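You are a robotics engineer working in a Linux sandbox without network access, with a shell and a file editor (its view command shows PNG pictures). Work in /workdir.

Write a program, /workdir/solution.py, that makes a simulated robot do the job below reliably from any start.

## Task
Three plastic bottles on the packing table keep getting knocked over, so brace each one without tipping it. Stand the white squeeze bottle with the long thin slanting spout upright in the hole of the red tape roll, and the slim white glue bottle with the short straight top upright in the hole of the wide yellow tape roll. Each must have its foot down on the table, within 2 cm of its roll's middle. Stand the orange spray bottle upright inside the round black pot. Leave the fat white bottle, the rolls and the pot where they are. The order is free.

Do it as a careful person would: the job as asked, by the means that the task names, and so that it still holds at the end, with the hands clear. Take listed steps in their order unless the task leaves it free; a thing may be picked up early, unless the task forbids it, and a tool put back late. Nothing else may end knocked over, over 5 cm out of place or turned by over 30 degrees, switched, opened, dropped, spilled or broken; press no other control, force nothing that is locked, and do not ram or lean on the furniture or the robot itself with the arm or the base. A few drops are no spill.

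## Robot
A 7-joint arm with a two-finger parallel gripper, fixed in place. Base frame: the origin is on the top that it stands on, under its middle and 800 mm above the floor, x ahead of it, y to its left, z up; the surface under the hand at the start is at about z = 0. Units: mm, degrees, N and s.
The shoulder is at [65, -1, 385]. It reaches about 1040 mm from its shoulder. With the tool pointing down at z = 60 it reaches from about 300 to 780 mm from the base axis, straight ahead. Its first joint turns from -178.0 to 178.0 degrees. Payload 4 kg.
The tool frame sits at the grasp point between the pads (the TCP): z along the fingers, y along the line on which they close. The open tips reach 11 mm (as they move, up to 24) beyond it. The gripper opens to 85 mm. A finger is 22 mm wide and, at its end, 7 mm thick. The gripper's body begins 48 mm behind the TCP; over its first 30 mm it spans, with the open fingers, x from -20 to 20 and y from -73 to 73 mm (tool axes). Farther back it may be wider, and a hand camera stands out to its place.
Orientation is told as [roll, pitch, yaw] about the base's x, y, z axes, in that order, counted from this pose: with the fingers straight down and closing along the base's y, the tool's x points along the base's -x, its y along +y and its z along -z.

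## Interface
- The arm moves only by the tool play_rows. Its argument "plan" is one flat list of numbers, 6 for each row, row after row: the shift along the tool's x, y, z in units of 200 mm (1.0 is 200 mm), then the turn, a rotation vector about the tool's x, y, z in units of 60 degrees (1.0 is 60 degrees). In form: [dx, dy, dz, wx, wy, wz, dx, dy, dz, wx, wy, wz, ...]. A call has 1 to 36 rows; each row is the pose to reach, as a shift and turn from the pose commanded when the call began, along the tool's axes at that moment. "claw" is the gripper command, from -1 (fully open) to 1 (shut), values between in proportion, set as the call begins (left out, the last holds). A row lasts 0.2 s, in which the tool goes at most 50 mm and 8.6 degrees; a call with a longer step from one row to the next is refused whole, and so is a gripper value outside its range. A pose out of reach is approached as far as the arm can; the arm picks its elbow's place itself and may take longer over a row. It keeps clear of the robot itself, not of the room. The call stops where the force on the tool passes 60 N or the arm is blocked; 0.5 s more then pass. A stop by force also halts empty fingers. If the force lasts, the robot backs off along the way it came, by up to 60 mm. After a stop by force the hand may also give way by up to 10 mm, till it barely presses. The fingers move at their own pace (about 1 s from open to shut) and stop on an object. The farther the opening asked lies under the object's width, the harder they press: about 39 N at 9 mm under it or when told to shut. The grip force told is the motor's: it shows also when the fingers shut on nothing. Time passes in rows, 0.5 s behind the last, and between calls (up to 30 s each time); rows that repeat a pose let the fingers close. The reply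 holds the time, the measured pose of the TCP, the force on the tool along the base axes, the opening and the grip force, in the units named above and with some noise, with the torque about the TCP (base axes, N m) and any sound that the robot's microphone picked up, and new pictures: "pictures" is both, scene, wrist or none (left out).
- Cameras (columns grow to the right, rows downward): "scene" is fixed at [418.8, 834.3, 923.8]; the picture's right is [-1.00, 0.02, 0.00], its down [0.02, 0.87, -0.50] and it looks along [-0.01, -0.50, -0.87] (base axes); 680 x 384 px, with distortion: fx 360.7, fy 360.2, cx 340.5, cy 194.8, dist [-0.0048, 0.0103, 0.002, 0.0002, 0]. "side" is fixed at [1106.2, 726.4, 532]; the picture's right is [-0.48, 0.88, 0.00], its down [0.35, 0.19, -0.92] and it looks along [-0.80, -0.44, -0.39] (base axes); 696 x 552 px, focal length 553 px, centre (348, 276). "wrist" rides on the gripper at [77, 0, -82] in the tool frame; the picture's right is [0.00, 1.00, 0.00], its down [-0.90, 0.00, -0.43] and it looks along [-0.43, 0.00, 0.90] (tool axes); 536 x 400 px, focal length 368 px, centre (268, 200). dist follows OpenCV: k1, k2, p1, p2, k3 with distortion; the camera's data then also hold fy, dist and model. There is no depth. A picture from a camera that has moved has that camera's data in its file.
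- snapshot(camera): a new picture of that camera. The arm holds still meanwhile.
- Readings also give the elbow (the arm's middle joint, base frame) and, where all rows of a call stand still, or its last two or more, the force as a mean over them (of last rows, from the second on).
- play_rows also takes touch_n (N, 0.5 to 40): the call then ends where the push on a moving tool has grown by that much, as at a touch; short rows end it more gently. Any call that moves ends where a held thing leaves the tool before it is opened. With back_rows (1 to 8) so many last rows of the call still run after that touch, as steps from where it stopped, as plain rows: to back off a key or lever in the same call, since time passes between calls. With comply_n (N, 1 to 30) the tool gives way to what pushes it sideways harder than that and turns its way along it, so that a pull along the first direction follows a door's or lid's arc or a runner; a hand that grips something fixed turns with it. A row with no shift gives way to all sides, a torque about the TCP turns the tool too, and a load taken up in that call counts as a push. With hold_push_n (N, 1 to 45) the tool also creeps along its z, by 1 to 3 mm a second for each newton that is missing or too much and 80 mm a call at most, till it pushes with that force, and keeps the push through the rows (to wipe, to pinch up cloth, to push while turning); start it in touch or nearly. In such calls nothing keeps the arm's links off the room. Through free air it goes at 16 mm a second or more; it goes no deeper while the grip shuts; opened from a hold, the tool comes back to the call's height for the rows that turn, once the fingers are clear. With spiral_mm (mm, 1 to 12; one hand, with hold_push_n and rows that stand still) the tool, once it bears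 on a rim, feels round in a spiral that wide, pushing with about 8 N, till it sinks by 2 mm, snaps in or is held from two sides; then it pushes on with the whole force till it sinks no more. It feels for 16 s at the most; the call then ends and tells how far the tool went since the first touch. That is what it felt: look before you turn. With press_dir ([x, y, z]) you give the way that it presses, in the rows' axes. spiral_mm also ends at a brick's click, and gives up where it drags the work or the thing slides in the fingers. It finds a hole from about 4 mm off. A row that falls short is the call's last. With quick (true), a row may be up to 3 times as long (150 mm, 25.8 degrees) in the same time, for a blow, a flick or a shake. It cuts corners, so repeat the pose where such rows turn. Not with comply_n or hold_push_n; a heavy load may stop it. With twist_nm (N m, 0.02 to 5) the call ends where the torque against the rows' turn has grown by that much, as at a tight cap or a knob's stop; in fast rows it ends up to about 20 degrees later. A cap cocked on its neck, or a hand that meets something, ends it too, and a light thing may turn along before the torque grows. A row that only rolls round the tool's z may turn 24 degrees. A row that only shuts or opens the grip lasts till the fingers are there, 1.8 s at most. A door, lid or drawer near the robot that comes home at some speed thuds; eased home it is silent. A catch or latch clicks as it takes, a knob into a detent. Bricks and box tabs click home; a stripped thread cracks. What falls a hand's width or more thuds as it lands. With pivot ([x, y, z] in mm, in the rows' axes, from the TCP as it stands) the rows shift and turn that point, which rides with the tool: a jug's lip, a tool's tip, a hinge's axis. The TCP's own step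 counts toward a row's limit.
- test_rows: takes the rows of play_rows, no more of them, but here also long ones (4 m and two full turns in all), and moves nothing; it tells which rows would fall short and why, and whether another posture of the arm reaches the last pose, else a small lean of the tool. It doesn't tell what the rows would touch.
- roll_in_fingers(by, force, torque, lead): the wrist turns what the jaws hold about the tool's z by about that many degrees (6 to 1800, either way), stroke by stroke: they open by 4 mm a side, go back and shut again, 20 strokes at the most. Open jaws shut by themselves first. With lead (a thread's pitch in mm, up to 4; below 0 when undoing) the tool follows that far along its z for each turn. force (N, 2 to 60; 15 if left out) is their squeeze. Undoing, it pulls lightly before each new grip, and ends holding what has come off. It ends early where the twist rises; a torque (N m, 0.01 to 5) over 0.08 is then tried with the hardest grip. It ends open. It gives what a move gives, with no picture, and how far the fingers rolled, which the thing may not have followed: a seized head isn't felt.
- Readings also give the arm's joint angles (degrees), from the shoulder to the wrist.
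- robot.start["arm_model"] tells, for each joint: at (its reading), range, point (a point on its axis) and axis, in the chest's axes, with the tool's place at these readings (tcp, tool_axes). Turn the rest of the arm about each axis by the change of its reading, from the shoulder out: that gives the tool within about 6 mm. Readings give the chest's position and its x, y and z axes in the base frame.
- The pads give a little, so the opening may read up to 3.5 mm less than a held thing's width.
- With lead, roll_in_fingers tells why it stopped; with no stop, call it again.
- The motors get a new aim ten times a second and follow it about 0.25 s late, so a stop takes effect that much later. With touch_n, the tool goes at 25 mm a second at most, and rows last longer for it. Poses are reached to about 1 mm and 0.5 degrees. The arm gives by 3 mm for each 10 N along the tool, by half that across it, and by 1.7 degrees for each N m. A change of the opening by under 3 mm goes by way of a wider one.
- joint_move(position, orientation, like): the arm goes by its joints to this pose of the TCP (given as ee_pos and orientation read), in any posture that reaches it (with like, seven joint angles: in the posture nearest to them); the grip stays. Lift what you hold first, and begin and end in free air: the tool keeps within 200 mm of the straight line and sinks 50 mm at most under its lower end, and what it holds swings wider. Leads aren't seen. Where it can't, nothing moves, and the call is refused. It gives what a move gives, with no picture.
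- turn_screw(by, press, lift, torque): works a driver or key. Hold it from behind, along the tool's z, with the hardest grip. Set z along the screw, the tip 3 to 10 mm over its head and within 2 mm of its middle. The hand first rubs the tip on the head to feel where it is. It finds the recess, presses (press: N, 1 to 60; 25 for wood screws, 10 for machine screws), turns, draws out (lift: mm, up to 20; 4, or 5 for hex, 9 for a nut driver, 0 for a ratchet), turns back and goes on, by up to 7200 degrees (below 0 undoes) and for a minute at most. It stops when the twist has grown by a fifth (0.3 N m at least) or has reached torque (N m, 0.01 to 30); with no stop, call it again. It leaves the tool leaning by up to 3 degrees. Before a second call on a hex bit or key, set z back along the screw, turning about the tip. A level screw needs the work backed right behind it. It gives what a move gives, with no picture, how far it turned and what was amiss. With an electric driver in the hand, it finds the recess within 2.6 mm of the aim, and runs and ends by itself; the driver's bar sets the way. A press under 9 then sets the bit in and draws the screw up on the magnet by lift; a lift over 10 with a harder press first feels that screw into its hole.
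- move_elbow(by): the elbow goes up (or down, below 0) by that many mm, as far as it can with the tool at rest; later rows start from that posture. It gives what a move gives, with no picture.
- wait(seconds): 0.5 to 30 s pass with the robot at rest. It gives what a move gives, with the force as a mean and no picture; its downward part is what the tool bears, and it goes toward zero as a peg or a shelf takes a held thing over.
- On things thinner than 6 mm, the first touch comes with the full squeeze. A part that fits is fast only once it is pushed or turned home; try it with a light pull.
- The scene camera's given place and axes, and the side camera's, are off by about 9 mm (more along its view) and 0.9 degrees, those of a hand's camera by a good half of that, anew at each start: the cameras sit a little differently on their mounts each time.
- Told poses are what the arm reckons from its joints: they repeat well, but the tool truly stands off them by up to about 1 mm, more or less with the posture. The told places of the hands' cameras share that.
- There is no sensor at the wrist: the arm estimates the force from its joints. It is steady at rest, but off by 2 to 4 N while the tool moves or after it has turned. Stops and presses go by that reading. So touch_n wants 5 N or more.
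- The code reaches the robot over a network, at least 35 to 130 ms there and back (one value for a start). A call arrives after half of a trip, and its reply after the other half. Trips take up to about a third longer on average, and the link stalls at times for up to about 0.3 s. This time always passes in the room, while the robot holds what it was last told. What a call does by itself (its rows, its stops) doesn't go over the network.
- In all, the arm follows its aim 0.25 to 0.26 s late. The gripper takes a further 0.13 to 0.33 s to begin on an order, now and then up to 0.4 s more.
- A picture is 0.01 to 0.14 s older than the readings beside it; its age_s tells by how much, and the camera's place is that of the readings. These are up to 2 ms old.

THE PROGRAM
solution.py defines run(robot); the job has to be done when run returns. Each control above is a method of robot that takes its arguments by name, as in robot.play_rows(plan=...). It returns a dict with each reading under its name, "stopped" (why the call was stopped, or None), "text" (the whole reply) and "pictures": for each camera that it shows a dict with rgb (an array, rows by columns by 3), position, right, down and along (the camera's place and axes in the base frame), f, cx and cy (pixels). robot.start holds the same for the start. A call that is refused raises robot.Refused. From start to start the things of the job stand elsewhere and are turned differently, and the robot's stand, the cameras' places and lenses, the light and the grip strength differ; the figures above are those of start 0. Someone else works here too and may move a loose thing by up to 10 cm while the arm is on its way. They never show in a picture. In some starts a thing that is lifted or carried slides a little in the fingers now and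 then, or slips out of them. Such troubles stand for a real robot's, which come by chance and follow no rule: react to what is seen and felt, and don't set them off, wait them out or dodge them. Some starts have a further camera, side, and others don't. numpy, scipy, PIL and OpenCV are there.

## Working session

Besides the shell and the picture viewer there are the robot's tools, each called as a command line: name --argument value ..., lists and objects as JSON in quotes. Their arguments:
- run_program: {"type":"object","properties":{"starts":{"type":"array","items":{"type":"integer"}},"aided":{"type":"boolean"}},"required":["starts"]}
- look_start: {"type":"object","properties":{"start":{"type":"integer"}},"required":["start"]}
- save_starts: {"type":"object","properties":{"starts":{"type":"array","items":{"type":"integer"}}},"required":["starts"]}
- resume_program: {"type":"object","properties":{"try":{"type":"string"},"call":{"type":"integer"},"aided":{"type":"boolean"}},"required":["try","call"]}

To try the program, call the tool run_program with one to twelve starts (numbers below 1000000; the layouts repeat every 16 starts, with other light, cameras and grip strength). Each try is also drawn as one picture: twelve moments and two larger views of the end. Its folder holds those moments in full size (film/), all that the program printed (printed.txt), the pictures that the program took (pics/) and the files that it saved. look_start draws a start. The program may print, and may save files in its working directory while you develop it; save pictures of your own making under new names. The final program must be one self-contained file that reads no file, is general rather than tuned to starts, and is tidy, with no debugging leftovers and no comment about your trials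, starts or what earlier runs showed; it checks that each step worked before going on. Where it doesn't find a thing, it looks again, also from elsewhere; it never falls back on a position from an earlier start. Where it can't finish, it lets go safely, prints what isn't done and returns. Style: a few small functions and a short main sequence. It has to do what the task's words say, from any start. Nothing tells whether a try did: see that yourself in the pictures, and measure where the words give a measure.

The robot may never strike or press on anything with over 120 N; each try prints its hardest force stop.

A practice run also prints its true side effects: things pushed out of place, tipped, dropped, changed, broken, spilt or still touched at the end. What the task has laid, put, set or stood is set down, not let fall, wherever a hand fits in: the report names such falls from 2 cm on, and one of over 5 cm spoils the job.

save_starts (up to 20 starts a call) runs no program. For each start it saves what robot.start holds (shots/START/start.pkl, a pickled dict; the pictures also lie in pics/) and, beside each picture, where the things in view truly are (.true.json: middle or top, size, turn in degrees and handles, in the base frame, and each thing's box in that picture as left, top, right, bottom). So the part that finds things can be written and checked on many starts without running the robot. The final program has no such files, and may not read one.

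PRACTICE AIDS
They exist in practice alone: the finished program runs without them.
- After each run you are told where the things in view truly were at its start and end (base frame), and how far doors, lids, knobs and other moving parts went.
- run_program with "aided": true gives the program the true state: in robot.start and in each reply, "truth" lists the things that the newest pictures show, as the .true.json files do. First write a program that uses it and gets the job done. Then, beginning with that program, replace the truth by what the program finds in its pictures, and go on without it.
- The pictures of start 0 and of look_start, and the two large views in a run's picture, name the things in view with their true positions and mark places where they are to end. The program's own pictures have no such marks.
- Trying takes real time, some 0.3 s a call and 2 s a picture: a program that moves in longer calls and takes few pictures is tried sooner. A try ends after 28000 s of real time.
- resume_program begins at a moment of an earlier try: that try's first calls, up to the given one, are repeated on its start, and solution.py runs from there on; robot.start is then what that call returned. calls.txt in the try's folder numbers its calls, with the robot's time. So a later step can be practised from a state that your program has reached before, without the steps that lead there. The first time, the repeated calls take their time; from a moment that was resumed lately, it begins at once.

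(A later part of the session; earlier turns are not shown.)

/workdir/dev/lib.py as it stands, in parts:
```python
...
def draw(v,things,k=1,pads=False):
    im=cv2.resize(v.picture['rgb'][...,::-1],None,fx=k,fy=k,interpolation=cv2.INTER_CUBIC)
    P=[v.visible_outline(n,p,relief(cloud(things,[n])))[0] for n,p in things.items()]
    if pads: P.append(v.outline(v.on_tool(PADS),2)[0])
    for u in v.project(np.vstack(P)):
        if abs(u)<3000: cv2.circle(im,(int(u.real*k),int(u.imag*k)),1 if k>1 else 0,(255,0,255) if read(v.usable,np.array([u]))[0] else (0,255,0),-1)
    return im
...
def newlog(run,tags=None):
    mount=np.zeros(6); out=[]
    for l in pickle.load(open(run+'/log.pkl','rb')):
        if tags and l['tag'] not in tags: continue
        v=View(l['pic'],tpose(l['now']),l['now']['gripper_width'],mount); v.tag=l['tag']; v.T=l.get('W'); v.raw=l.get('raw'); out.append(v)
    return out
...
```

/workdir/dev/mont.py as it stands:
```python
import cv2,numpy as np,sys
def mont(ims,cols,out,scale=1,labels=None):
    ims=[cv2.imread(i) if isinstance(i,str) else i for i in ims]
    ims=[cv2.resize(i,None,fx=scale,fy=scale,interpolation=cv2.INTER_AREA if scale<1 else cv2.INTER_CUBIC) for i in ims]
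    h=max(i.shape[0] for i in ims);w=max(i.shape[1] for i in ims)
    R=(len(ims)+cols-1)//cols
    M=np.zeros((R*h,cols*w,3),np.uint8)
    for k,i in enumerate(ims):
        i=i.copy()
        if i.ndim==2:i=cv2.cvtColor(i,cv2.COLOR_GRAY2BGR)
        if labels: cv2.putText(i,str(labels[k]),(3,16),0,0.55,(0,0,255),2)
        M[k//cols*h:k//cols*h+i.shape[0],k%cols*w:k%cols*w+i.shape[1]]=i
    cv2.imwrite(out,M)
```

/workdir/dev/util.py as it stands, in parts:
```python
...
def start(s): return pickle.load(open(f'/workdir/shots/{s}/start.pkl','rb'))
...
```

run_program --starts '[100,101,102,110]'

```text
start 100: the program ran to its end; ended at 1226 s after 268 calls; force stops 0; side effects: none; picture: runs/010_start100/film.png
truly, at the start (base frame, mm): wash bottle middle [454.0, 670.0, 102.0], turned 5.0 degrees; packing table middle [1054.0, 544.0, -400.0], turned -135.0 degrees; glue bottle middle [692.0, 316.0, 68.0], turned -173.0 degrees; small spray bottle middle [651.0, 156.0, 112.0], turned -131.0 degrees; small spray bottle trigger middle [671.0, 179.0, 180.0], turned to -0.0 degrees (shut 0.0, open 20.0); hand coder middle [404.0, 148.0, 103.0], turned -135.0 degrees; roll of packing tape middle [553.0, 290.0, 25.0], turned -135.0 degrees; tape roll middle [399.0, 393.0, 24.0], turned -135.0 degrees
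truly, at the end (base frame, mm): wash bottle middle [380.0, 390.0, 94.0], turned 17.0 degrees; packing table middle [1054.0, 544.0, -400.0], turned -135.0 degrees; glue bottle middle [553.0, 291.0, 68.0], turned 151.0 degrees; small spray bottle middle [-3.0, 300.0, 116.0], turned -7.0 degrees; hand coder middle [404.0, 148.0, 103.0], turned -135.0 degrees; roll of packing tape middle [553.0, 290.0, 25.0], turned -135.0 degrees
truly, parts that move: small spray bottle trigger turns from 0 (shut) to 20 (open) degrees: -0 at the start, -0 to -0 on the way, -0 at the end
spray bottle: the hand did not arrive (stopped in row 14: the held thing left the tool; the commanded pose is now the measured one)
spray bottle: the spray bottle is nowhere to be seen
All three bottles are braced.

start 101: the program ran to its end; ended at 2373 s after 547 calls; force stops 0; side effects: wash bottle tipped; spray bottle tipped; picture: runs/010_start101/film.png
truly, at the start (base frame, mm): wash bottle middle [418.0, 705.0, 102.0], turned 5.0 degrees; packing table middle [1018.0, 580.0, -400.0], turned -135.0 degrees; glue bottle middle [793.0, 81.0, 68.0], turned -171.0 degrees; small spray bottle middle [654.0, 295.0, 112.0], turned 28.0 degrees; small spray bottle trigger middle [627.0, 280.0, 180.0], turned to -0.0 degrees (shut 0.0, open 20.0); hand coder middle [368.0, 183.0, 103.0], turned -135.0 degrees; roll of packing tape middle [532.0, 228.0, 25.0], turned -135.0 degrees; tape roll middle [366.0, 477.0, 24.0], turned -135.0 degrees; alcohol bottle middle [474.0, 615.0, 103.0], turned -135.0 degrees; slop pot middle [149.0, 312.0, 50.0], turned -67.0 degrees; sorting tray middle [548.0, 612.0, 58.0], turned -135.0 degrees
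truly, at the end (base frame, mm): wash bottle middle [359.0, 552.0, 47.0], turned -117.0 degrees; packing table middle [1018.0, 580.0, -400.0], turned -135.0 degrees; glue bottle middle [532.0, 228.0, 68.0], turned 164.0 degrees; small spray bottle middle [290.0, 345.0, 22.0], turned 95.0 degrees; hand coder middle [368.0, 183.0, 103.0], turned -135.0 degrees; roll of packing tape middle [532.0, 228.0, 25.0], turned -135.0 degrees
truly, parts that move: small spray bottle trigger turns from 0 (shut) to 20 (open) degrees: -0 at the start, -0 to -0 on the way, -0 at the end
squeeze bottle: the hand did not arrive (stopped in row 20: the held thing left the tool; the commanded pose is now the measured one)
squeeze bottle: the bottle is not where it was
squeeze bottle: the bottle is not where it was
squeeze bottle: the bottle is not where it was
squeeze bottle: the bottle is not where it was
squeeze bottle: the bottle is not where it was
spray bottle: the hand did not arrive (stopped in row 18: the held thing left the tool; the commanded pose is now the measured one)
spray bottle: the spray bottle is nowhere to be seen
glue bottle: the hand did not arrive (stopped in row 8: the held thing left the tool; the commanded pose is now the measured one)
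glue bottle: the hand did not arrive (stopped in row 8: the held thing left the tool; the commanded pose is now the measured one)
squeeze bottle: the bottle is not where it was
squeeze bottle: the bottle is not where it was
squeeze bottle: the bottle is not where it was
squeeze bottle: the bottle is not where it was
squeeze bottle: the bottle is not where it was
squeeze bottle: the bottle is not where it was
spray bottle: the spray bottle is nowhere to be seen
Not done: squeeze bottle into red roll, spray bottle into pot

start 102: the program ran to its end; ended at 1395 s after 344 calls; force stops 0; side effects: none; picture: runs/010_start102/film.png
truly, at the start (base frame, mm): wash bottle middle [418.0, 705.0, 102.0], turned 5.0 degrees; packing table middle [1018.0, 580.0, -400.0], turned -135.0 degrees; glue bottle middle [725.0, 173.0, 68.0], turned -70.0 degrees; small spray bottle middle [778.0, 436.0, 112.0], turned 52.0 degrees; slop pot top [133.0, 368.0, 4.0], turned 8.0 degrees; slop pot middle [133.0, 368.0, 50.0], turned 8.0 degrees; tape roll middle [307.0, 542.0, 24.0], turned -135.0 degrees; hand coder middle [368.0, 183.0, 103.0], turned -135.0 degrees
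truly, at the end (base frame, mm): wash bottle middle [295.0, 557.0, 94.0], turned -41.0 degrees; packing table middle [1018.0, 580.0, -400.0], turned -135.0 degrees; glue bottle middle [402.0, 445.0, 68.0], turned -39.0 degrees; small spray bottle middle [138.0, 361.0, 116.0], turned 133.0 degrees; hand coder middle [368.0, 183.0, 103.0], turned -135.0 degrees; small spray bottle trigger middle [159.0, 339.0, 184.0], turned to -0.0 degrees (shut 0.0, open 20.0); roll of packing tape middle [401.0, 446.0, 25.0], turned -135.0 degrees; alcohol bottle middle [474.0, 615.0, 103.0], turned -135.0 degrees; tape roll middle [307.0, 542.0, 24.0], turned -135.0 degrees
truly, parts that move: small spray bottle trigger turns from 0 (shut) to 20 (open) degrees: -0 at the start, -0 to -0 on the way, -0 at the end
squeeze bottle: the hand did not arrive (stopped in row 7: the held thing left the tool; the commanded pose is now the measured one)
squeeze bottle: the fingers do not hold the bottle as they should
spray bottle: the hand did not arrive (stopped in row 24: the held thing left the tool; the commanded pose is now the measured one)
spray bottle: the hand did not arrive (stopped in row 7: the held thing left the tool; the commanded pose is now the measured one)
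All three bottles are braced.

start 110: the program ran to its end; ended at 817 s after 163 calls; force stops 0; side effects: none; picture: runs/010_start110/film.png
truly, at the start (base frame, mm): wash bottle middle [795.0, 153.0, 102.0], turned -40.0 degrees; packing table middle [1130.0, -360.0, -400.0], turned -180.0 degrees; glue bottle middle [572.0, -536.0, 68.0], turned 31.0 degrees; small spray bottle middle [873.0, -286.0, 112.0], turned 111.0 degrees; hand coder middle [390.0, -181.0, 103.0], turned -180.0 degrees; roll of packing tape middle [542.0, -367.0, 25.0], turned -180.0 degrees; tape roll middle [619.0, -37.0, 24.0], turned -180.0 degrees; small spray bottle trigger middle [884.0, -315.0, 180.0], turned to -0.0 degrees (shut 0.0, open 20.0)
truly, at the end (base frame, mm): wash bottle middle [601.0, -28.0, 94.0], turned -30.0 degrees; packing table middle [1130.0, -360.0, -400.0], turned -180.0 degrees; glue bottle middle [542.0, -368.0, 68.0], turned 14.0 degrees; small spray bottle middle [419.0, 48.0, 116.0], turned 135.0 degrees; roll of packing tape middle [542.0, -367.0, 25.0], turned -180.0 degrees; hand coder middle [390.0, -181.0, 103.0], turned -180.0 degrees; coiled green belt middle [230.0, -610.0, 10.0], turned -180.0 degrees
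truly, parts that move: small spray bottle trigger turns from 0 (shut) to 20 (open) degrees: -0 at the start, -0 to -0 on the way, -0 at the end
All three bottles are braced.
```

```bash
cd /workdir/runs; grep -h '^#\|REFUSED' 010_start100/full.txt | cut -c1-230 | head -90
```

```text
# sweep  9 0.5s
# vacant red roll [(74, [400.0, 393.0, 0.0, -4.0]), (7, [382.0, 307.0, 0.0, 4.0])] 0.0s
# vacant pot [(61, [7.0, 297.0, 0.0, 0.0]), (27, [61.0, 154.0, 0.0, 4.0]), (21, [396.0, 86.0, 0.0, 0.0]), (18, [36.0, 158.0, 0.0, 4.0])] 0.0s
# vacant yellow roll [(56, [554.0, 290.0, 0.0, -4.0]), (52, [552.0, 290.0, 0.0, 0.0]), (6, [470.0, 250.0, 0.0, 0.0]), (5, [553.0, 186.0, 0.0, 0.0])] 0.0s
# vacant red roll [(62, [398.0, 394.0, 0.0, -2.0]), (61, [398.0, 394.0, 0.0, 4.0]), (7, [322.0, 349.0, 0.0, -4.0]), (6, [328.0, 344.0, 0.0, 4.0])] 0.0s
# inspect red roll (True, [array([398.8, 394. ,   0. ,  -2.2])]) 0.2s
# vacant yellow roll [(44, [553.0, 291.0, 0.0, -8.0]), (42, [553.0, 291.0, 0.0, -4.0]), (7, [492.0, 221.0, 0.0, -4.0]), (7, [487.0, 224.0, 0.0, 0.0])] 0.0s
# inspect yellow roll (True, [array([552.4, 291.6,   0. , -11.4])]) 0.2s
# vacant pot [(50, [3.0, 299.0, 0.0, 4.0]), (50, [3.0, 299.0, 0.0, -7.0]), (35, [61.0, 154.0, 0.0, -4.0]), (16, [-40.0, 185.0, 0.0, -4.0])] 0.0s
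# inspect pot (True, [array([  4.5, 298.8,   0. ,   4. ])]) 0.2s
# vacant spray bottle [(44, [645.0, 152.0, 0.0, 48.0]), (43, [646.0, 151.0, 0.0, 48.0]), (43, [646.0, 151.0, 0.0, 48.0]), (42, [646.0, 151.0, 0.0, 48.0])] 0.0s
# vacant spray bottle [(44, [645.0, 153.0, 0.0, 48.0]), (43, [645.0, 152.0, 0.0, 48.0]), (10, [681.0, 153.0, 0.0, 228.0]), (8, [664.0, 232.0, 0.0, 252.0])] 0.0s
# inspect spray bottle (True, [array([646. , 151.2,   0. ,  49.2])]) 1.4s
# vacant glue bottle [(68, [693.0, 317.0, 0.0, -4.0]), (30, [448.0, -230.0, 0.0, 4.0]), (30, [449.0, -227.0, 0.0, 0.0]), (28, [-139.0, 189.0, 0.0, 0.0])] 0.0s
# vacant glue bottle [(71, [693.0, 317.0, 0.0, -4.0]), (71, [693.0, 317.0, 0.0, -4.0]), (14, [636.0, 294.0, 0.0, 0.0]), (10, [748.0, 299.0, 0.0, 4.0])] 0.0s
# inspect glue bottle (True, [array([692.5, 317.5,   0. ,  -2.4])]) 0.3s
# vacant fat bottle [(51, [510.0, 582.0, 0.0, 4.0]), (33, [383.0, 393.0, 0.0, -4.0]), (30, [886.0, -132.0, 0.0, -4.0]), (25, [365.0, -499.0, 0.0, 0.0])] 0.0s
# vacant fat bottle [(54, [510.0, 582.0, 0.0, 8.0]), (54, [510.0, 582.0, 0.0, -4.0]), (20, [367.0, 534.0, 0.0, 4.0]), (19, [413.0, 489.0, 0.0, -4.0])] 0.0s
# inspect fat bottle (True, [array([509.5, 582.6,   0. ,   7.3])]) 0.3s
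# vacant tray [(62, [586.0, 580.0, 0.0, 224.0]), (62, [586.0, 580.0, 0.0, 44.0]), (44, [594.0, 590.0, 0.0, 220.0]), (44, [594.0, 590.0, 0.0, 40.0])] 0.0s
# vacant tray [(65, [586.0, 580.0, 0.0, 224.0]), (65, [586.0, 580.0, 0.0, 224.0]), (65, [586.0, 580.0, 0.0, 44.0]), (48, [584.0, 581.0, 0.0, 40.0])] 0.0s
# inspect tray (True, [array([584.4, 577.5,   0. , 225.1])]) 3.9s
# vacant squeeze bottle [(38, [475.0, 675.0, 0.0, 180.0]), (31, [860.0, -142.0, 0.0, 132.0]), (30, [862.0, -142.0, 0.0, 132.0]), (27, [668.0, -175.0, 0.0, 240.0])] 0.0s
# vacant squeeze bottle [(42, [475.0, 672.0, 0.0, 180.0]), (42, [475.0, 672.0, 0.0, 180.0]), (25, [504.0, 836.0, 0.0, 36.0]), (20, [439.0, 781.0, 0.0, 36.0])] 0.0s
# inspect squeeze bottle (True, [array([473. , 673.2,   8. , 186.9])]) 1.0s
# vacant coder [(52, [403.0, 151.0, 0.0, 316.0]), (49, [409.0, 146.0, 0.0, 316.0]), (34, [404.0, 149.0, 0.0, 320.0]), (31, [414.0, 149.0, 0.0, 320.0])] 0.0s
# vacant coder [(39, [409.0, 145.0, 0.0, 316.0]), (39, [409.0, 145.0, 0.0, 316.0]), (27, [414.0, 149.0, 0.0, 320.0]), (26, [407.0, 151.0, 0.0, 136.0])] 0.0s
# inspect coder (True, [array([406.8, 144.7,   0. , 314.6])]) 1.9s
# survey  ({'stand': [0.0, 0.0, 0.0, 0.0], 'red roll': [399.4, 393.9, 0.0, -1.0], 'yellow roll': [553.2, 291.0, 0.0, -13.6], 'pot': [6.2, 296.6, 0.0, -3.2], 'spray bottle': [646.1, 150.5, 0.0, 49.0], 'glue bottle': [693.0, 317.3, 
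# vacant red roll [(64, [399.0, 394.0, 0.0, 4.0]), (63, [399.0, 394.0, 0.0, -1.0]), (7, [370.0, 312.0, 0.0, -4.0]), (6, [329.0, 343.0, 0.0, -4.0])] 0.0s
# inspect red roll (True, [array([399.3, 394.1,   0. ,   4.3])]) 0.3s
# vacant squeeze bottle [(42, [474.0, 673.0, 8.0, 180.0]), (42, [474.0, 673.0, 8.0, 180.0]), (20, [511.0, 828.0, 8.0, 24.0]), (17, [348.0, 577.0, 8.0, 240.0])] 0.0s
# inspect squeeze bottle (True, [array([473.9, 672.7,   8. , 185.3])]) 1.2s
# plan_grasp squeeze bottle [Hold(height=125, depth=14, opening=48, width=31, tilt=67), np.float64(1.3963304410305923), np.float64(13.273745841359357)] 3.8s
# still_there squeeze bottle True 0.0s
# reach_for squeeze bottle None 0.1s
# vacant red roll [(56, [399.0, 394.0, 0.0, 4.0]), (55, [399.0, 394.0, 0.0, 4.0]), (6, [329.0, 343.0, 0.0, -4.0]), (6, [325.0, 348.0, 0.0, 4.0])] 0.0s
# inspect red roll (True, [array([399.2, 394.1,   0. ,   4. ])]) 0.3s
# vacant squeeze bottle [(46, [400.0, 395.0, 0.0, 192.0]), (46, [400.0, 395.0, 0.0, 192.0]), (24, [490.0, 381.0, 0.0, 132.0]), (22, [387.0, 485.0, 0.0, 300.0])] 0.0s
# inspect squeeze bottle (True, [array([399.4, 396.9,   0. , 197.2])]) 1.2s
# vacant pot [(49, [3.0, 300.0, 0.0, 0.0]), (48, [3.0, 300.0, 0.0, -7.0]), (37, [60.0, 155.0, 0.0, 0.0]), (16, [-28.0, 184.0, 0.0, 0.0])] 0.0s
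# inspect pot (True, [array([  4.1, 298.9,   0. ,  -1.3])]) 0.3s
# vacant spray bottle [(43, [646.0, 150.0, 0.0, 48.0]), (43, [646.0, 150.0, 0.0, 48.0]), (8, [682.0, 151.0, 0.0, 228.0]), (6, [669.0, 220.0, 0.0, 276.0])] 0.0s
# inspect spray bottle (True, [array([645.8, 150.5,   0. ,  48.8])]) 1.3s
# plan_grasp spray bottle [Hold(height=206, depth=6, opening=85, width=22, tilt=30), np.float64(47.40776224513387), np.float64(172.58916456503243)] 1.4s
# still_there spray bottle True 0.0s
# reach_for spray bottle None 0.1s
# vacant pot [(51, [4.0, 299.0, 0.0, 3.0]), (51, [4.0, 299.0, 0.0, 0.0]), (30, [60.0, 157.0, 0.0, -4.0]), (16, [-29.0, 182.0, 0.0, 4.0])] 0.0s
# inspect pot (True, [array([  4.7, 297.4,   0. ,  -1.4])]) 0.2s
# vacant spray bottle [(32, [209.0, 329.0, 0.0, 168.0]), (28, [208.0, 330.0, 0.0, 168.0]), (11, [155.0, 319.0, 0.0, 348.0]), (7, [122.0, 409.0, 0.0, 228.0])] 0.0s
# inspect spray bottle (True, [array([209. , 327.7,   0. , 161.9])]) 1.2s
# plan_grasp spray bottle [Hold(height=206, depth=6, opening=85, width=22, tilt=30), np.float64(158.544509059521), np.float64(172.54206729059482)] 1.9s
# still_there spray bottle True 0.0s
# reach_for spray bottle None 0.1s
# vacant pot [(52, [2.0, 297.0, 0.0, -5.0]), (52, [2.0, 300.0, 0.0, 0.0]), (37, [60.0, 155.0, 0.0, 4.0]), (30, [61.0, 155.0, 0.0, 0.0])] 0.0s
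# inspect pot (True, [array([  5.1, 297.2,   0. ,  -9.5])]) 0.2s
# vacant spray bottle [(17, [4.0, 300.0, 4.0, 348.0]), (16, [3.0, 298.0, 4.0, 348.0]), (10, [66.0, 289.0, 4.0, 180.0]), (6, [-37.0, 261.0, 4.0, 24.0])] 0.0s
# inspect spray bottle (False, []) 1.1s
# vacant spray bottle [(48, [646.0, 151.0, 0.0, 48.0]), (45, [646.0, 151.0, 0.0, 48.0]), (44, [646.0, 151.0, 0.0, 48.0]), (43, [645.0, 152.0, 0.0, 48.0])] 0.0s
# vacant spray bottle [(0, [482.0, -13.0, 0.0, 0.0]), (0, [482.0, 87.0, 0.0, 0.0]), (0, [482.0, 187.0, 0.0, 0.0]), (0, [582.0, -13.0, 0.0, 0.0])] 0.0s
# inspect spray bottle (False, []) 1.5s
# vacant spray bottle [(1, [612.0, 202.0, 0.0, 120.0]), (0, [559.0, 208.0, 0.0, 0.0]), (0, [482.0, -13.0, 0.0, 0.0]), (0, [482.0, 87.0, 0.0, 0.0])] 0.0s
# inspect spray bottle (False, []) 1.1s
# vacant spray bottle [(4, [541.0, 291.0, 0.0, 180.0]), (1, [612.0, 196.0, 0.0, 120.0]), (0, [482.0, -13.0, 0.0, 0.0]), (0, [482.0, 87.0, 0.0, 0.0])] 0.0s
# inspect spray bottle (False, []) 1.3s
# sweep  9 0.5s
# vacant spray bottle [] 0.0s
# sweep  9 0.4s
# vacant spray bottle [(31, [3.0, 297.0, 0.0, 168.0]), (12, [-58.0, 307.0, 0.0, 48.0]), (6, [-36.0, 247.0, 0.0, 264.0]), (0, [-173.0, 192.0, 0.0, 0.0])] 0.0s
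# vacant spray bottle [(19, [4.0, 299.0, 0.0, 168.0]), (19, [6.0, 297.0, 0.0, 168.0]), (13, [25.0, 258.0, 0.0, 144.0]), (11, [66.0, 289.0, 0.0, 180.0])] 0.0s
# inspect spray bottle (False, []) 1.1s
# vacant spray bottle [(16, [15.0, 295.0, 0.0, 168.0]), (15, [3.0, 298.0, 0.0, 168.0]), (14, [36.0, 261.0, 0.0, 156.0]), (8, [-67.0, 301.0, 0.0, 0.0])] 0.0s
# inspect spray bottle (False, []) 1.1s
205 REFUSED joint_move [ -69.   18.    0.  128.    0.   94. -180.] [44.2, 12.2, -4.2, 115.0, -32.7, 78.9, 136.4] it found no way there; nothing moved
207 REFUSED joint_move [ -69.   18.    0.  128.    0.   94. -180.] [72.3, 6.3, 2.7, 89.8, -0.4, 38.9, 0.3] it found no way there; nothing moved
# vacant spray bottle [(15, [15.0, 281.0, 0.0, 156.0]), (15, [1.0, 300.0, 0.0, 168.0]), (14, [7.0, 263.0, 0.0, 324.0]), (4, [-75.0, 311.0, 0.0, 348.0])] 0.0s
# inspect spray bottle (False, []) 0.7s
# vacant yellow roll [(42, [553.0, 291.0, 0.0, 0.0]), (41, [553.0, 291.0, 0.0, -14.0]), (7, [495.0, 221.0, 0.0, -4.0]), (6, [489.0, 225.0, 0.0, 0.0])] 0.0s
# inspect yellow roll (True, [array([552.8, 291.1,   0. ,  -0.4])]) 0.2s
# vacant glue bottle [(71, [693.0, 317.0, 0.0, -2.0]), (71, [693.0, 317.0, 0.0, -4.0]), (16, [544.0, 266.0, 0.0, 4.0]), (15, [636.0, 291.0, 0.0, 0.0])] 0.0s
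# inspect glue bottle (True, [array([692.8, 317.4,   0. ,  -4.5])]) 0.2s
# plan_grasp glue bottle [Hold(height=76, depth=5, opening=85, width=59, tilt=45), np.float64(101.63878635722637), np.float64(66.57141530165244)] 3.5s
# still_there glue bottle True 0.0s
# reach_for glue bottle None 0.1s
# vacant yellow roll [(30, [553.0, 291.0, 0.0, 4.0]), (30, [553.0, 291.0, 0.0, -4.0]), (6, [496.0, 218.0, 0.0, 4.0]), (6, [458.0, 278.0, 0.0, 4.0])] 0.0s
# inspect yellow roll (True, [array([552.5, 290.9,   0. ,   2.7])]) 0.2s
# vacant glue bottle [(68, [553.0, 292.0, 0.0, -44.0]), (68, [553.0, 292.0, 0.0, -4.0]), (27, [389.0, 190.0, 0.0, 4.0]), (15, [492.0, 386.0, 0.0, 4.0])] 0.0s
# inspect glue bottle (True, [array([553.7, 292.5,   0. , -42.5])]) 0.2s
# vacant red roll [(57, [399.0, 394.0, 0.0, -4.0]), (57, [399.0, 394.0, 0.0, 4.0]), (6, [322.0, 351.0, 0.0, -4.0]), (5, [329.0, 343.0, 0.0, -4.0])] 0.0s
# inspect red roll (True, [array([399.3, 394.1,   0. ,  -7.5])]) 0.2s
```

```bash
cd /workdir/runs; for s in 100 101 102; do echo == $s; grep -B1 -A3 'held thing' 010_start$s/full.txt | sed -E 's/\] \[[^]]*\] \[/] [/' | cut -c1-130; done; grep -c REFUSED 010*/full.txt
```

```text
== 100
116 play 535.3 [407.4, 267.3, 261.4] [-0.3, -0.7, -7.6] 24.1 32.9 
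117 play 538.7 [123.8, 367.3, 313.9] [-0.4, -0.7, -0.9] 0.0 24.3 stopped in row 14: the held thing left the tool; the commanded po
118 play 540.9 [125.4, 366.8, 313.4] [-0.1, -0.4, 0.4] 85.1 0.0 
119 play 542.9 [165.0, 345.7, 391.8] [-1.7, 0.5, 0.4] 85.1 0.0 
120 join 557.6 [81.3, -113.0, 369.6] [-0.7, -5.5, -1.1] 85.1 0.0 
== 101
85 play 397.8 [424.5, 707.6, 138.9] [0.6, 0.2, 1.9] 30.4 36.8 
86 play 402.8 [346.9, 478.2, 248.1] [0.2, 0.6, 0.7] 0.0 28.4 stopped in row 20: the held thing left the tool; the commanded pose i
87 play 404.3 [345.9, 479.2, 248.5] [0.1, -0.8, 1.8] 48.0 0.0 
88 play 406.3 [272.7, 440.5, 283.4] [0.4, 0.5, 1.7] 48.0 0.0 
89 play 410.4 [450.1, 294.7, 369.9] [0.9, 2.1, 2.8] 48.0 0.0 
--
196 play 909.8 [657.7, 296.6, 211.5] [1.5, -0.7, 2.5] 24.0 37.1 
197 play 913.9 [351.8, 338.2, 262.2] [0.0, -0.2, 1.9] 0.0 29.9 stopped in row 18: the held thing left the tool; the commanded pose
198 play 915.9 [352.5, 338.0, 262.5] [0.3, -0.9, 1.9] 85.1 0.1 
199 play 917.9 [357.1, 293.2, 340.2] [-1.0, 0.6, -0.1] 85.1 0.0 
200 play 918.7 [356.9, 292.6, 370.3] [1.3, -0.4, -0.4] 85.1 0.0 
--
305 play 1329.0 [789.1, 80.2, 80.5] [1.1, 1.1, 3.3] 60.2 36.8 
306 play 1331.0 [745.0, 123.8, 167.5] [1.4, 1.9, 2.3] 47.4 0.0 stopped in row 8: the held thing left the tool; the commanded pose 
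307 play 1332.6 [745.9, 118.4, 167.8] [2.0, -1.0, 2.0] 85.1 0.0 
308 play 1334.8 [683.3, 127.9, 232.3] [1.7, -0.4, 0.9] 85.1 0.1 
309 play 1336.2 [682.9, 128.1, 369.5] [2.2, -0.9, 2.3] 85.1 0.1 
--
322 play 1391.5 [791.4, 80.9, 80.3] [3.0, 0.0, 2.5] 59.2 37.1 
323 play 1393.5 [745.7, 124.9, 169.9] [0.5, 0.9, 2.6] 47.4 0.1 stopped in row 8: the held thing left the tool; the commanded pose 
324 play 1395.1 [746.5, 119.2, 168.9] [1.7, 0.4, 1.9] 85.1 0.1 
325 play 1397.1 [683.9, 128.9, 233.2] [1.5, -0.8, 2.3] 85.1 0.0 
326 play 1398.5 [683.4, 128.7, 370.1] [2.3, -1.2, 1.3] 85.1 0.0 
== 102
89 play 381.6 [427.9, 705.6, 138.2] [-9.2, -2.3, 5.3] 30.0 33.4 
90 play 383.6 [429.5, 705.2, 290.3] [-9.2, -2.8, 2.1] 0.0 27.6 stopped in row 7: the held thing left the tool; the commanded pose 
91 play 385.2 [429.1, 705.0, 290.6] [-6.6, -2.6, 4.3] 48.0 0.1 
92 play 387.2 [345.8, 702.6, 325.7] [-6.7, -1.8, 4.0] 48.0 0.0 
93 play 389.6 [568.0, 564.1, 370.2] [-9.4, -0.5, 4.4] 48.0 0.1 
--
173 play 699.4 [782.3, 439.5, 212.5] [-4.6, -1.1, 1.1] 24.2 33.9 
174 play 704.6 [347.0, 333.7, 263.1] [1.7, 1.2, -0.8] 0.0 27.2 stopped in row 24: the held thing left the tool; the commanded pose
175 play 707.0 [349.3, 332.6, 262.9] [1.1, 0.5, -1.3] 84.6 0.0 
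176 play 709.1 [363.6, 290.5, 340.8] [1.9, 3.6, -1.5] 84.6 0.0 
177 play 709.9 [363.5, 290.3, 370.5] [2.2, 2.9, 0.6] 84.6 0.0 
--
194 play 778.2 [450.5, 300.1, 212.0] [-1.2, 4.6, 2.2] 24.2 33.8 
195 play 780.1 [378.9, 316.4, 282.4] [0.1, 0.5, 1.4] 0.0 27.7 stopped in row 7: the held thing left the tool; the commanded pose i
196 play 782.3 [380.2, 315.6, 282.5] [-0.2, -0.2, -0.4] 84.6 0.1 
197 play 784.3 [382.0, 270.6, 360.6] [-0.8, 1.2, 0.2] 84.6 0.1 
198 play 785.1 [382.0, 271.2, 369.6] [-1.2, 2.2, -1.1] 84.6 0.0 
010_start100/full.txt:2
010_start101/full.txt:2
010_start102/full.txt:1
010_start110/full.txt:1
```

View /workdir/runs/010_start101/film.png

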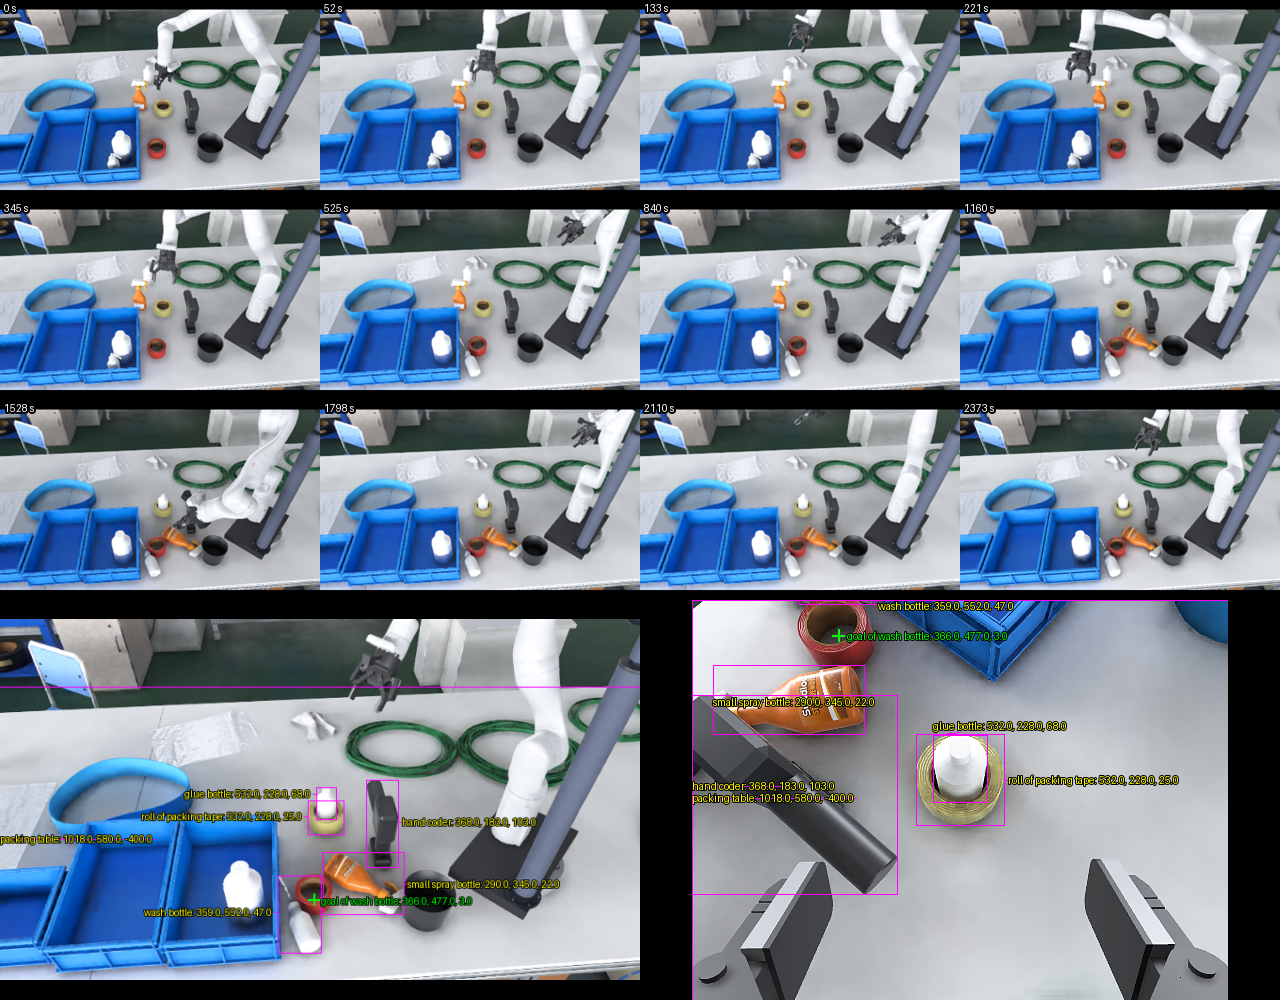

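```bash
cd /workdir/runs; ls -la --time-style=full-iso ../solution.py 010_start*/film.png 010_start*/pics/000_wrist.png | cut -c30-; sed -n '/^8[4-9] \|^9[0-9] \|^10[0-9] \|^11[0-9] /p' 010_start102/full.txt | cut -c1-200
```

```text
205 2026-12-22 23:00:36.411792947 +0000 ../solution.py
502 1970-01-01 00:00:00.000000000 +0000 010_start100/film.png
967 1970-01-01 00:00:00.000000000 +0000 010_start100/pics/000_wrist.png
694 1970-01-01 00:00:00.000000000 +0000 010_start101/film.png
557 1970-01-01 00:00:00.000000000 +0000 010_start101/pics/000_wrist.png
220 1970-01-01 00:00:00.000000000 +0000 010_start102/film.png
633 1970-01-01 00:00:00.000000000 +0000 010_start102/pics/000_wrist.png
517 1970-01-01 00:00:00.000000000 +0000 010_start110/film.png
368 1970-01-01 00:00:00.000000000 +0000 010_start110/pics/000_wrist.png
84 join 373.9 [568.2, 563.6, 369.6] [68.8, 67.1, -4.7, 33.9, -108.1, -85.6, 79.9] [-9.2, -3.4, 5.4] 85.0 0.0 
85 play 376.1 [344.9, 702.7, 370.8] [88.0, 66.9, -7.4, 34.1, -106.1, -86.3, 79.8] [-8.3, -1.3, 4.6] 85.0 0.1 
86 play 378.0 [345.6, 703.0, 174.2] [88.4, 82.1, -5.5, 36.5, -104.2, -79.4, 63.5] [-7.2, -2.3, 6.1] 48.4 0.1 
87 snap 31
88 play 380.2 [427.6, 705.7, 138.3] [82.5, 88.7, -3.1, 27.1, -104.7, -74.1, 68.3] [-10.2, -2.7, 5.7] 48.4 0.0 
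89 play 381.6 [427.9, 705.6, 138.2] [82.5, 88.7, -3.1, 27.2, -104.6, -74.1, 68.2] [-9.2, -2.3, 5.3] 30.0 33.4 
90 play 383.6 [429.5, 705.2, 290.3] [81.3, 73.4, -6.8, 34.5, -103.7, -77.6, 75.8] [-9.2, -2.8, 2.1] 0.0 27.6 stopped in row 7: the held thing left the tool; the commanded pose is 
91 play 385.2 [429.1, 705.0, 290.6] [81.3, 73.1, -6.8, 35.0, -103.7, -77.4, 75.4] [-6.6, -2.6, 4.3] 48.0 0.1 
92 play 387.2 [345.8, 702.6, 325.7] [87.5, 69.2, -8.5, 37.7, -104.3, -84.5, 74.0] [-6.7, -1.8, 4.0] 48.0 0.0 
93 play 389.6 [568.0, 564.1, 370.2] [68.3, 66.9, -6.4, 34.1, -107.1, -85.9, 80.1] [-9.4, -0.5, 4.4] 48.0 0.1 
94 join 401.3 [416.3, 401.3, 370.0] [70.8, 33.2, 1.5, 81.1, 40.8, 74.2, -109.5] [-8.3, -1.1, 3.6] 48.0 0.0 
95 play 403.7 [159.7, 529.9, 369.7] [96.1, 34.5, -8.1, 79.5, 45.4, 78.3, -112.5] [-7.9, -2.6, 3.9] 48.0 0.1 
96 play 405.2 [159.7, 530.0, 369.5] [96.0, 34.5, -8.1, 79.5, 45.4, 78.3, -112.5] [-7.7, -3.2, 3.5] 85.0 0.1 
97 snap 32
98 play 407.8 [418.0, 403.6, 369.1] [70.6, 34.1, 1.3, 79.5, 40.5, 75.5, -109.0] [-8.5, -3.3, 4.8] 85.0 0.0 
99 join 419.6 [394.9, 420.0, 370.0] [28.1, 33.6, -2.7, 80.4, -39.7, 74.6, 108.8] [-3.0, 1.1, 1.2] 85.0 0.0 
100 snap 33
101 join 430.7 [514.5, 557.1, 370.0] [70.1, 65.8, 1.4, 21.8, 48.7, 94.7, -90.5] [-7.3, -2.6, 5.2] 85.0 0.1 
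102 play 433.3 [222.9, 699.1, 369.3] [95.8, 65.3, -1.7, 23.5, 51.8, 94.4, -92.3] [-6.7, -2.8, 4.8] 85.0 0.2 
103 snap 34
104 play 436.0 [515.0, 554.1, 369.0] [70.0, 64.9, 1.4, 24.1, 48.7, 93.7, -92.0] [-9.6, -2.1, 5.9] 85.0 0.1 
105 join 446.1 [557.1, 519.0, 370.3] [27.0, 65.4, -0.1, 22.7, -49.6, 94.6, 91.3] [-3.1, -1.5, 2.9] 85.0 0.1 
106 snap 35
107 join 462.5 [570.6, 553.2, 369.6] [69.3, 70.3, -3.1, 29.4, -107.1, -89.5, 79.8] [-9.6, -2.3, 1.8] 85.0 0.0 
108 play 464.9 [324.1, 705.2, 370.4] [90.9, 71.2, -6.0, 27.3, -104.6, -91.1, 80.7] [-8.6, -2.6, 3.1] 85.0 0.1 
109 play 466.8 [322.9, 705.2, 169.4] [91.2, 87.3, -5.0, 27.2, -104.3, -85.1, 65.8] [-8.8, -2.2, 4.8] 48.0 0.0 
110 snap 36
111 play 469.1 [409.1, 704.9, 136.7] [84.4, 92.2, -4.9, 21.7, -102.0, -79.0, 68.6] [-10.1, -1.4, 4.6] 48.0 0.2 
112 play 470.5 [408.5, 705.3, 137.1] [84.4, 92.1, -4.8, 21.9, -102.0, -79.0, 68.4] [-9.8, -2.2, 5.0] 30.0 34.3 
113 play 474.5 [297.6, 533.1, 247.4] [84.8, 48.5, -4.6, 124.7, -52.0, -68.4, 7.9] [-6.7, -2.3, 2.1] 5.1 31.7 
114 play 478.8 [460.2, 328.0, 225.0] [72.2, 58.7, 0.4, 91.6, -113.7, -80.1, 29.3] [-8.4, -2.5, 2.5] 5.1 32.3 
115 play 480.1 [465.6, 323.0, 195.6] [77.6, 75.4, 7.4, 84.1, -111.1, -90.3, 21.8] [-9.0, -0.8, 2.5] 5.1 32.1 
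116 play 481.9 [466.1, 322.9, 178.5] [77.5, 78.0, 7.4, 82.4, -111.2, -90.5, 20.9] [-0.9, 0.7, 0.4] 5.1 32.2 stopped in row 3: the force on the tool changed by as much as was aske
117 play 483.5 [465.8, 322.9, 178.3] [77.6, 78.1, 7.4, 82.3, -111.2, -90.6, 20.9] [-0.7, 1.1, 0.0] 48.0 0.1 
118 play 485.2 [465.7, 323.0, 129.6] [77.1, 84.1, 6.8, 77.5, -111.7, -90.3, 19.7] [0.1, -2.8, 0.7] 48.0 0.1 
119 play 486.0 [465.7, 323.2, 130.1] [77.1, 84.0, 6.8, 77.6, -111.7, -90.3, 19.6] [-0.1, -1.9, 0.2] 48.0 0.0 
```

```bash
cd /workdir/dev; python - <<'E'
import pickle
s=pickle.load(open('../shots/0/start.pkl','rb')); m=s['arm_model']
print([j['range'] for j in m['joints']] if 'joints' in m else m)
E
cd ../runs; grep -h 'turned\|touch\|open\|lower' 009*/printed.txt | cut -c1-150; grep -h REFUSED 010*/full.txt | cut -c1-200; for s in 100 101 102 110; do grep '^# survey' 010_start$s/full.txt | cut -c1-600; done; grep -A1 'vacant squeeze' 010_start101/full.txt | sed -n 9,14p | cut -c1-220; grep -h 'changed by' 010*/full.txt | sed -E 's/\] \[[^]]*\] \[/] [/' | cut -c1-100
```

```text
{'at': [83.27, 25.06, -5.81, 93.4, 2.79, 61.7, 90.11], 'range': [[-175.0, 175.0], [-126.0, 126.0], [-175.0, 175.0], [2.0, 145.0], [-175.0, 175.0], [-117.0, 117.0], [-175.0, 175.0]], 'point': [[60.0, 0.0, -128.3], [65.3, -0.6, 0.0], [82.1, 87.1, 190.6], [86.2, 175.8, 381.4], [80.3, 359.4, 282.8], [80.3, 452.7, 232.6], [80.2, 452.6, 65.1]], 'axis': [[0.0, 0.0, 1.0], [-0.9931, 0.1172, 0.0], [-0.0496, -0.4207, -0.9058], [-0.9988, 0.0256, 0.0429], [-0.0022, -0.8803, 0.4745], [-1.0, 0.0025, 0.0], [0.0, 0.0004, 1.0]], 'slides': [False, False, False, False, False, False, False], 'tcp': [80.2, 452.6, -76.9], 'tool_axes': [[-1.0, 0.0006, 0.0], [0.0006, 1.0, -0.0004], [0.0, -0.0004, -1.0]]}
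  turned w 5.3 ctr [-18.   2. -78.] tilt 7 yaw 180 z 19.0
  touch w 5.3 ctr [-17.   2. -77.] tilt 6 yaw 180 z 0.0
  open w 47.9 ctr [-18.   2. -77.] tilt 6 yaw -180 z 0.0
  lower w 47.9 ctr [-27.   3. -37.] tilt 0 yaw -180 z 0.0
205 REFUSED joint_move [ -69.   18.    0.  128.    0.   94. -180.] [44.2, 12.2, -4.2, 115.0, -32.7, 78.9, 136.4] it found no way there; nothing moved
207 REFUSED joint_move [ -69.   18.    0.  128.    0.   94. -180.] [72.3, 6.3, 2.7, 89.8, -0.4, 38.9, 0.3] it found no way there; nothing moved
143 REFUSED joint_move [-80.   6.   0. 127. 128. -63. -55.] [-85.0, 16.1, 1.6, 109.3, -37.3, 77.1, 130.6] it found no way there; nothing moved
175 REFUSED joint_move [-80.   6.   0. 126. 128. -63. -55.] [-85.0, 16.0, 1.6, 109.7, -37.3, 77.1, 130.9] it found no way there; nothing moved
70 REFUSED joint_move [  70.   34.    0.   81.   41.   75. -110.] [-28.2, 14.0, -0.7, 112.5, -35.2, 77.9, 133.8] it found no way there; nothing moved
32 REFUSED joint_move [  2.  51.   0.  46.  39.  67. -74.] [-49.8, 13.7, 0.4, 112.9, -35.0, 78.4, 134.5] it found no way there; nothing moved
# survey  ({'stand': [0.0, 0.0, 0.0, 0.0], 'red roll': [399.4, 393.9, 0.0, -1.0], 'yellow roll': [553.2, 291.0, 0.0, -13.6], 'pot': [6.2, 296.6, 0.0, -3.2], 'spray bottle': [646.1, 150.5, 0.0, 49.0], 'glue bottle': [693.0, 317.3, 0.0, -1.8], 'fat bottle': [509.5, 581.2, 0.0, 8.1], 'tray': [584.4, 577.5, 0.0, 225.1], 'squeeze bottle': [474.2, 672.6, 8.0, 184.3], 'coder': [406.8, 144.7, 0.0, 314.6]}, [1.71, 1.51, -6.16, 0.2, -0.02, 0.01]) 60.7s
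# survey  ({'stand': [0.0, 0.0, 0.0, 0.0], 'red roll': [365.5, 476.0, 0.0, 2.7], 'yellow roll': [531.1, 227.5, 0.0, 3.2], 'pot': [148.2, 311.1, 0.0, 1.7], 'spray bottle': [661.1, 298.1, 0.0, 208.4], 'glue bottle': [792.4, 81.1, 0.0, 4.4], 'fat bottle': [473.2, 614.8, 0.0, 0.1], 'tray': [550.8, 613.3, 0.0, 43.7], 'squeeze bottle': [437.5, 706.3, 8.0, 179.1], 'coder': [367.0, 182.0, 0.0, 313.1]}, [2.34, 3.89, -5.92, 0.5, -0.3, 0.53]) 65.5s
# survey  ({'stand': [0.0, 0.0, 0.0, 0.0], 'red roll': [309.0, 542.4, 0.0, -1.3], 'yellow roll': [401.7, 446.3, 0.0, -5.3], 'pot': [134.4, 367.2, 0.0, -6.5], 'spray bottle': [784.6, 441.5, 0.0, 231.7], 'glue bottle': [725.4, 171.9, 0.0, 6.7], 'fat bottle': [475.6, 614.9, 0.0, 0.5], 'tray': [549.5, 611.7, 0.0, 224.6], 'squeeze bottle': [440.3, 706.6, 8.0, 184.6], 'coder': [371.0, 180.1, 0.0, 314.4]}, [1.31, 5.24, -1.47, -0.16, 0.56, 0.39]) 57.0s
# survey  ({'stand': [0.0, 0.0, 0.0, 0.0], 'red roll': [618.2, -36.7, 0.0, -1.2], 'yellow roll': [541.1, -366.4, 0.0, -7.6], 'pot': [410.1, 57.2, 0.0, -7.7], 'spray bottle': [869.1, -277.1, 0.0, 290.0], 'glue bottle': [571.2, -535.0, 0.0, -7.1], 'fat bottle': [769.1, 50.3, 0.0, -2.3], 'tray': [819.2, -4.1, 0.0, -0.1], 'squeeze bottle': [809.1, 139.7, 8.0, 138.3], 'coder': [390.7, -179.4, 0.0, 268.7]}, [-2.69, -5.66, 6.27, -0.06, -0.22, -0.45]) 57.6s
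--
# vacant squeeze bottle [(23, [355.0, 442.0, 0.0, 120.0]), (22, [358.0, 441.0, 0.0, 120.0]), (21, [309.0, 552.0, 0.0, 228.0]), (21, [310.0, 552.0, 0.0, 312.0])] 0.0s
# inspect squeeze bottle (False, []) 1.2s
# vacant squeeze bottle [(40, [439.0, 710.0, 0.0, 180.0]), (31, [447.0, -143.0, 0.0, 264.0]), (28, [813.0, -111.0, 0.0, 156.0]), (26, [646.0, -156.0, 0.0, 228.0])] 0.0s
103 join 486.9 [461.3, 574.2, 370.2] [70.3, 43.6, 1.1, 61.4, 40.1, 62.4, -79.8] [1.7, -1.0, 0.9] 84.8 0.0 
--
86 play 396.6 [387.7, 392.3, 129.8] [-1.6, -2.3, 1.8] 30.0 34.0 stopped in row 9: the force on the t
137 play 623.5 [8.8, 297.9, 215.5] [-0.7, -1.3, -2.6] 24.1 34.5 stopped in row 14: the force on the 
225 play 964.3 [551.4, 288.9, 78.8] [1.6, -3.1, -4.2] 59.7 34.4 stopped in row 9: the force on the t
342 play 1464.0 [528.0, 229.6, 79.8] [-0.8, 0.1, -0.3] 59.5 36.7 stopped in row 9: the force on the 
116 play 481.9 [466.1, 322.9, 178.5] [-0.9, 0.7, 0.4] 5.1 32.2 stopped in row 3: the force on the to
142 play 577.5 [308.6, 533.1, 134.5] [0.6, 0.4, 0.5] 30.4 33.7 stopped in row 9: the force on the to
218 play 863.4 [135.2, 364.7, 220.8] [-0.3, -1.6, -2.7] 24.2 33.8 stopped in row 13: the force on th
287 play 1119.3 [398.9, 444.0, 81.9] [-0.3, 0.3, -3.2] 59.3 33.6 stopped in row 9: the force on the 
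73 play 364.2 [607.1, -29.8, 133.5] [0.0, -0.2, 0.1] 30.0 29.7 stopped in row 9: the force on the to
101 play 493.4 [407.9, 60.1, 225.4] [-1.5, -1.2, -2.0] 24.0 30.0 stopped in row 12: the force on the
128 play 611.9 [539.8, -363.0, 78.4] [-0.3, -0.9, -0.5] 59.2 29.8 stopped in row 9: the force on the
```

```bash
cd /workdir/dev; grep -B4 'inspect squeeze bottle (True' ../runs/010_start101/full.txt | grep 'snap\|#' | sed -n 8,16p | cut -c1-160; python - <<'E'
from lib import *
V=newlog('../runs/010_start101'); V[0].mount[:]=[2.34, 3.89, -5.92, 0.5, -0.3, 0.53]
print([(i,v.tag[8:11]) for i,v in enumerate(V) if 28<i<75])
S={'stand':np.zeros(4)}
ims=[draw(V[i],dict(S,**{'squeeze bottle':np.array([447.,-143,0,264])})) for i in (34,35,38,39)]
sp=[i for i,v in enumerate(V) if v.tag=='inspect spray bottle'][4:6]
ims+=[draw(V[i],S) for i in sp]
mont(ims,3,'../v/a.png',0.8)
E
```

```text
112 snap 39
# vacant squeeze bottle [(26, [396.0, -218.0, 0.0, 72.0]), (25, [399.0, -204.0, 0.0, 276.0]), (22, [605.0, -67.0, 0.0, 288.0]), (21, [350.0, -189.0, 0.0, 168.0]
# inspect squeeze bottle (True, [array([ 396.2, -213.6,    0. ,   69.8])]) 1.1s
125 snap 43
127 snap 44
# vacant squeeze bottle [(30, [394.0, -208.0, 0.0, 60.0]), (29, [393.0, -208.0, 0.0, 60.0]), (26, [418.0, -175.0, 0.0, 36.0]), (24, [447.0, -146.0, 0.0, 12.0])]
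# inspect squeeze bottle (True, [array([ 394.3, -209.3,    0. ,   61.8])]) 1.0s
140 snap 48
142 snap 49
[(29, 'squ'), (30, 'squ'), (31, 'r s'), (32, 'red'), (33, 'red'), (34, 'squ'), (35, 'squ'), (36, 'squ'), (37, 'squ'), (38, 'squ'), (39, 'squ'), (40, 'r s'), (41, 'red'), (42, 'red'), (43, 'squ'), (44, 'squ'), (45, 'r s'), (46, 'red'), (47, 'red'), (48, 'squ'), (49, 'squ'), (50, 'r s'), (51, 'red'), (52, 'red'), (53, 'squ'), (54, 'squ'), (55, 'r s'), (56, 'red'), (57, 'red'), (58, 'squ'), (59, 'squ'), (60, 'r s'), (61, 'pot'), (62, 'pot'), (63, 'spr'), (64, 'spr'), (65, 'r s'), (66, 'pot'), (67, 'pot'), (68, 'spr'), (69, 'spr'), (70, 'spr'), (71, 'spr'), (72, 'spr'), (73, 'spr'), (74, '')]Traceback (most recent call last):
  File "<stdin>", line 7, in <module>
  File "/workdir/dev/lib.py", line 16, in draw
    P=[v.visible_outline(n,p,relief(cloud(things,[n])))[0] for n,p in things.items()]
                                    ~~~~~^^^^^^^^^^^^
  File "/workdir/dev/p1_shapes.py", line 94, in cloud
    return np.vstack([placed(CLOUDS[name], place) for name, place in things.items()
           ~~~~~~~~~^^^^^^^^^^^^^^^^^^^^^^^^^^^^^^^^^^^^^^^^^^^^^^^^^^^^^^^^^^^^^^^
                      if name not in without])
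                      ^^^^^^^^^^^^^^^^^^^^^^^^
    return _nx.concatenate(arrs, 0, dtype=dtype, casting=casting)
           ~~~~~~~~~~~~~~~^^^^^^^^^^^^^^^^^^^^^^^^^^^^^^^^^^^^^^^
ValueError: need at least one array to concatenate
```

View /workdir/v/a.png

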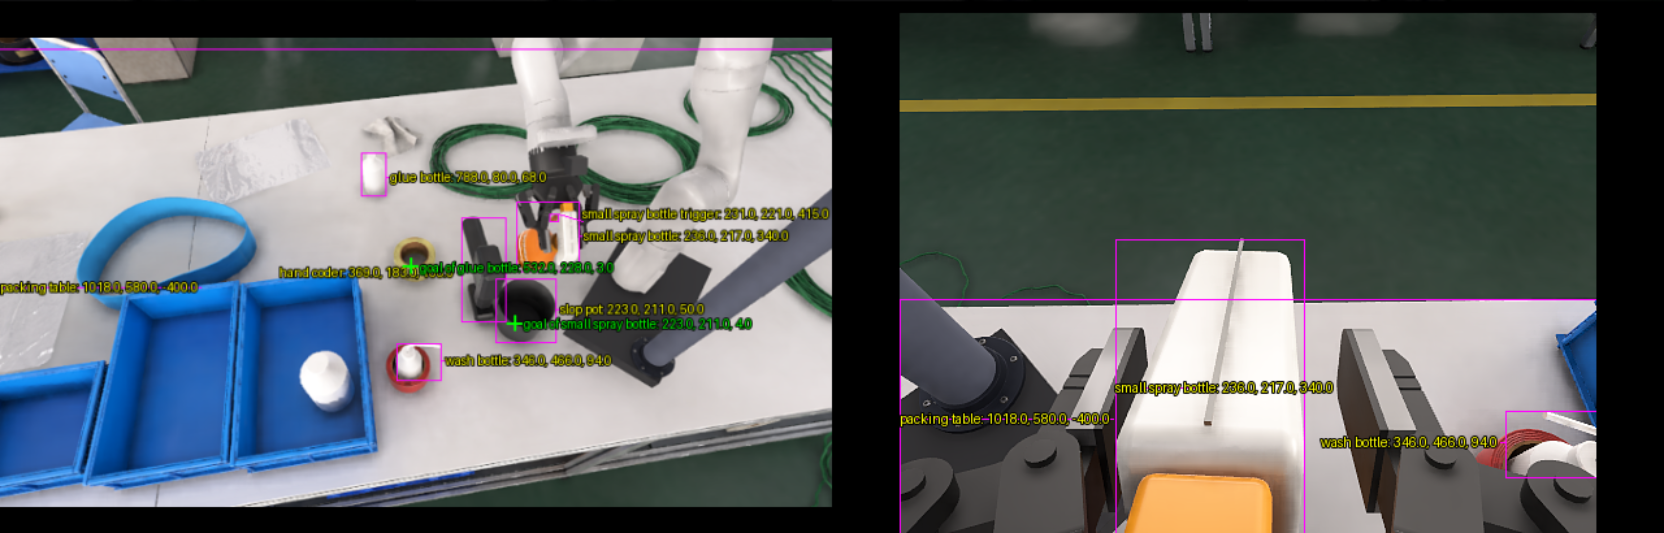

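```bash
cd /workdir/dev; python - <<'E'
from lib import *
V=newlog('../runs/010_start101'); V[0].mount[:]=[2.34, 3.89, -5.92, 0.5, -0.3, 0.53]
S={'stand':np.zeros(4),'squeeze bottle':np.array([394.,-208,0,60])}
mont([draw(V[i],S) for i in (34,35,43,44,68,69)],3,'../v/fp.png',0.8)
E
```

```text
(no output)
```

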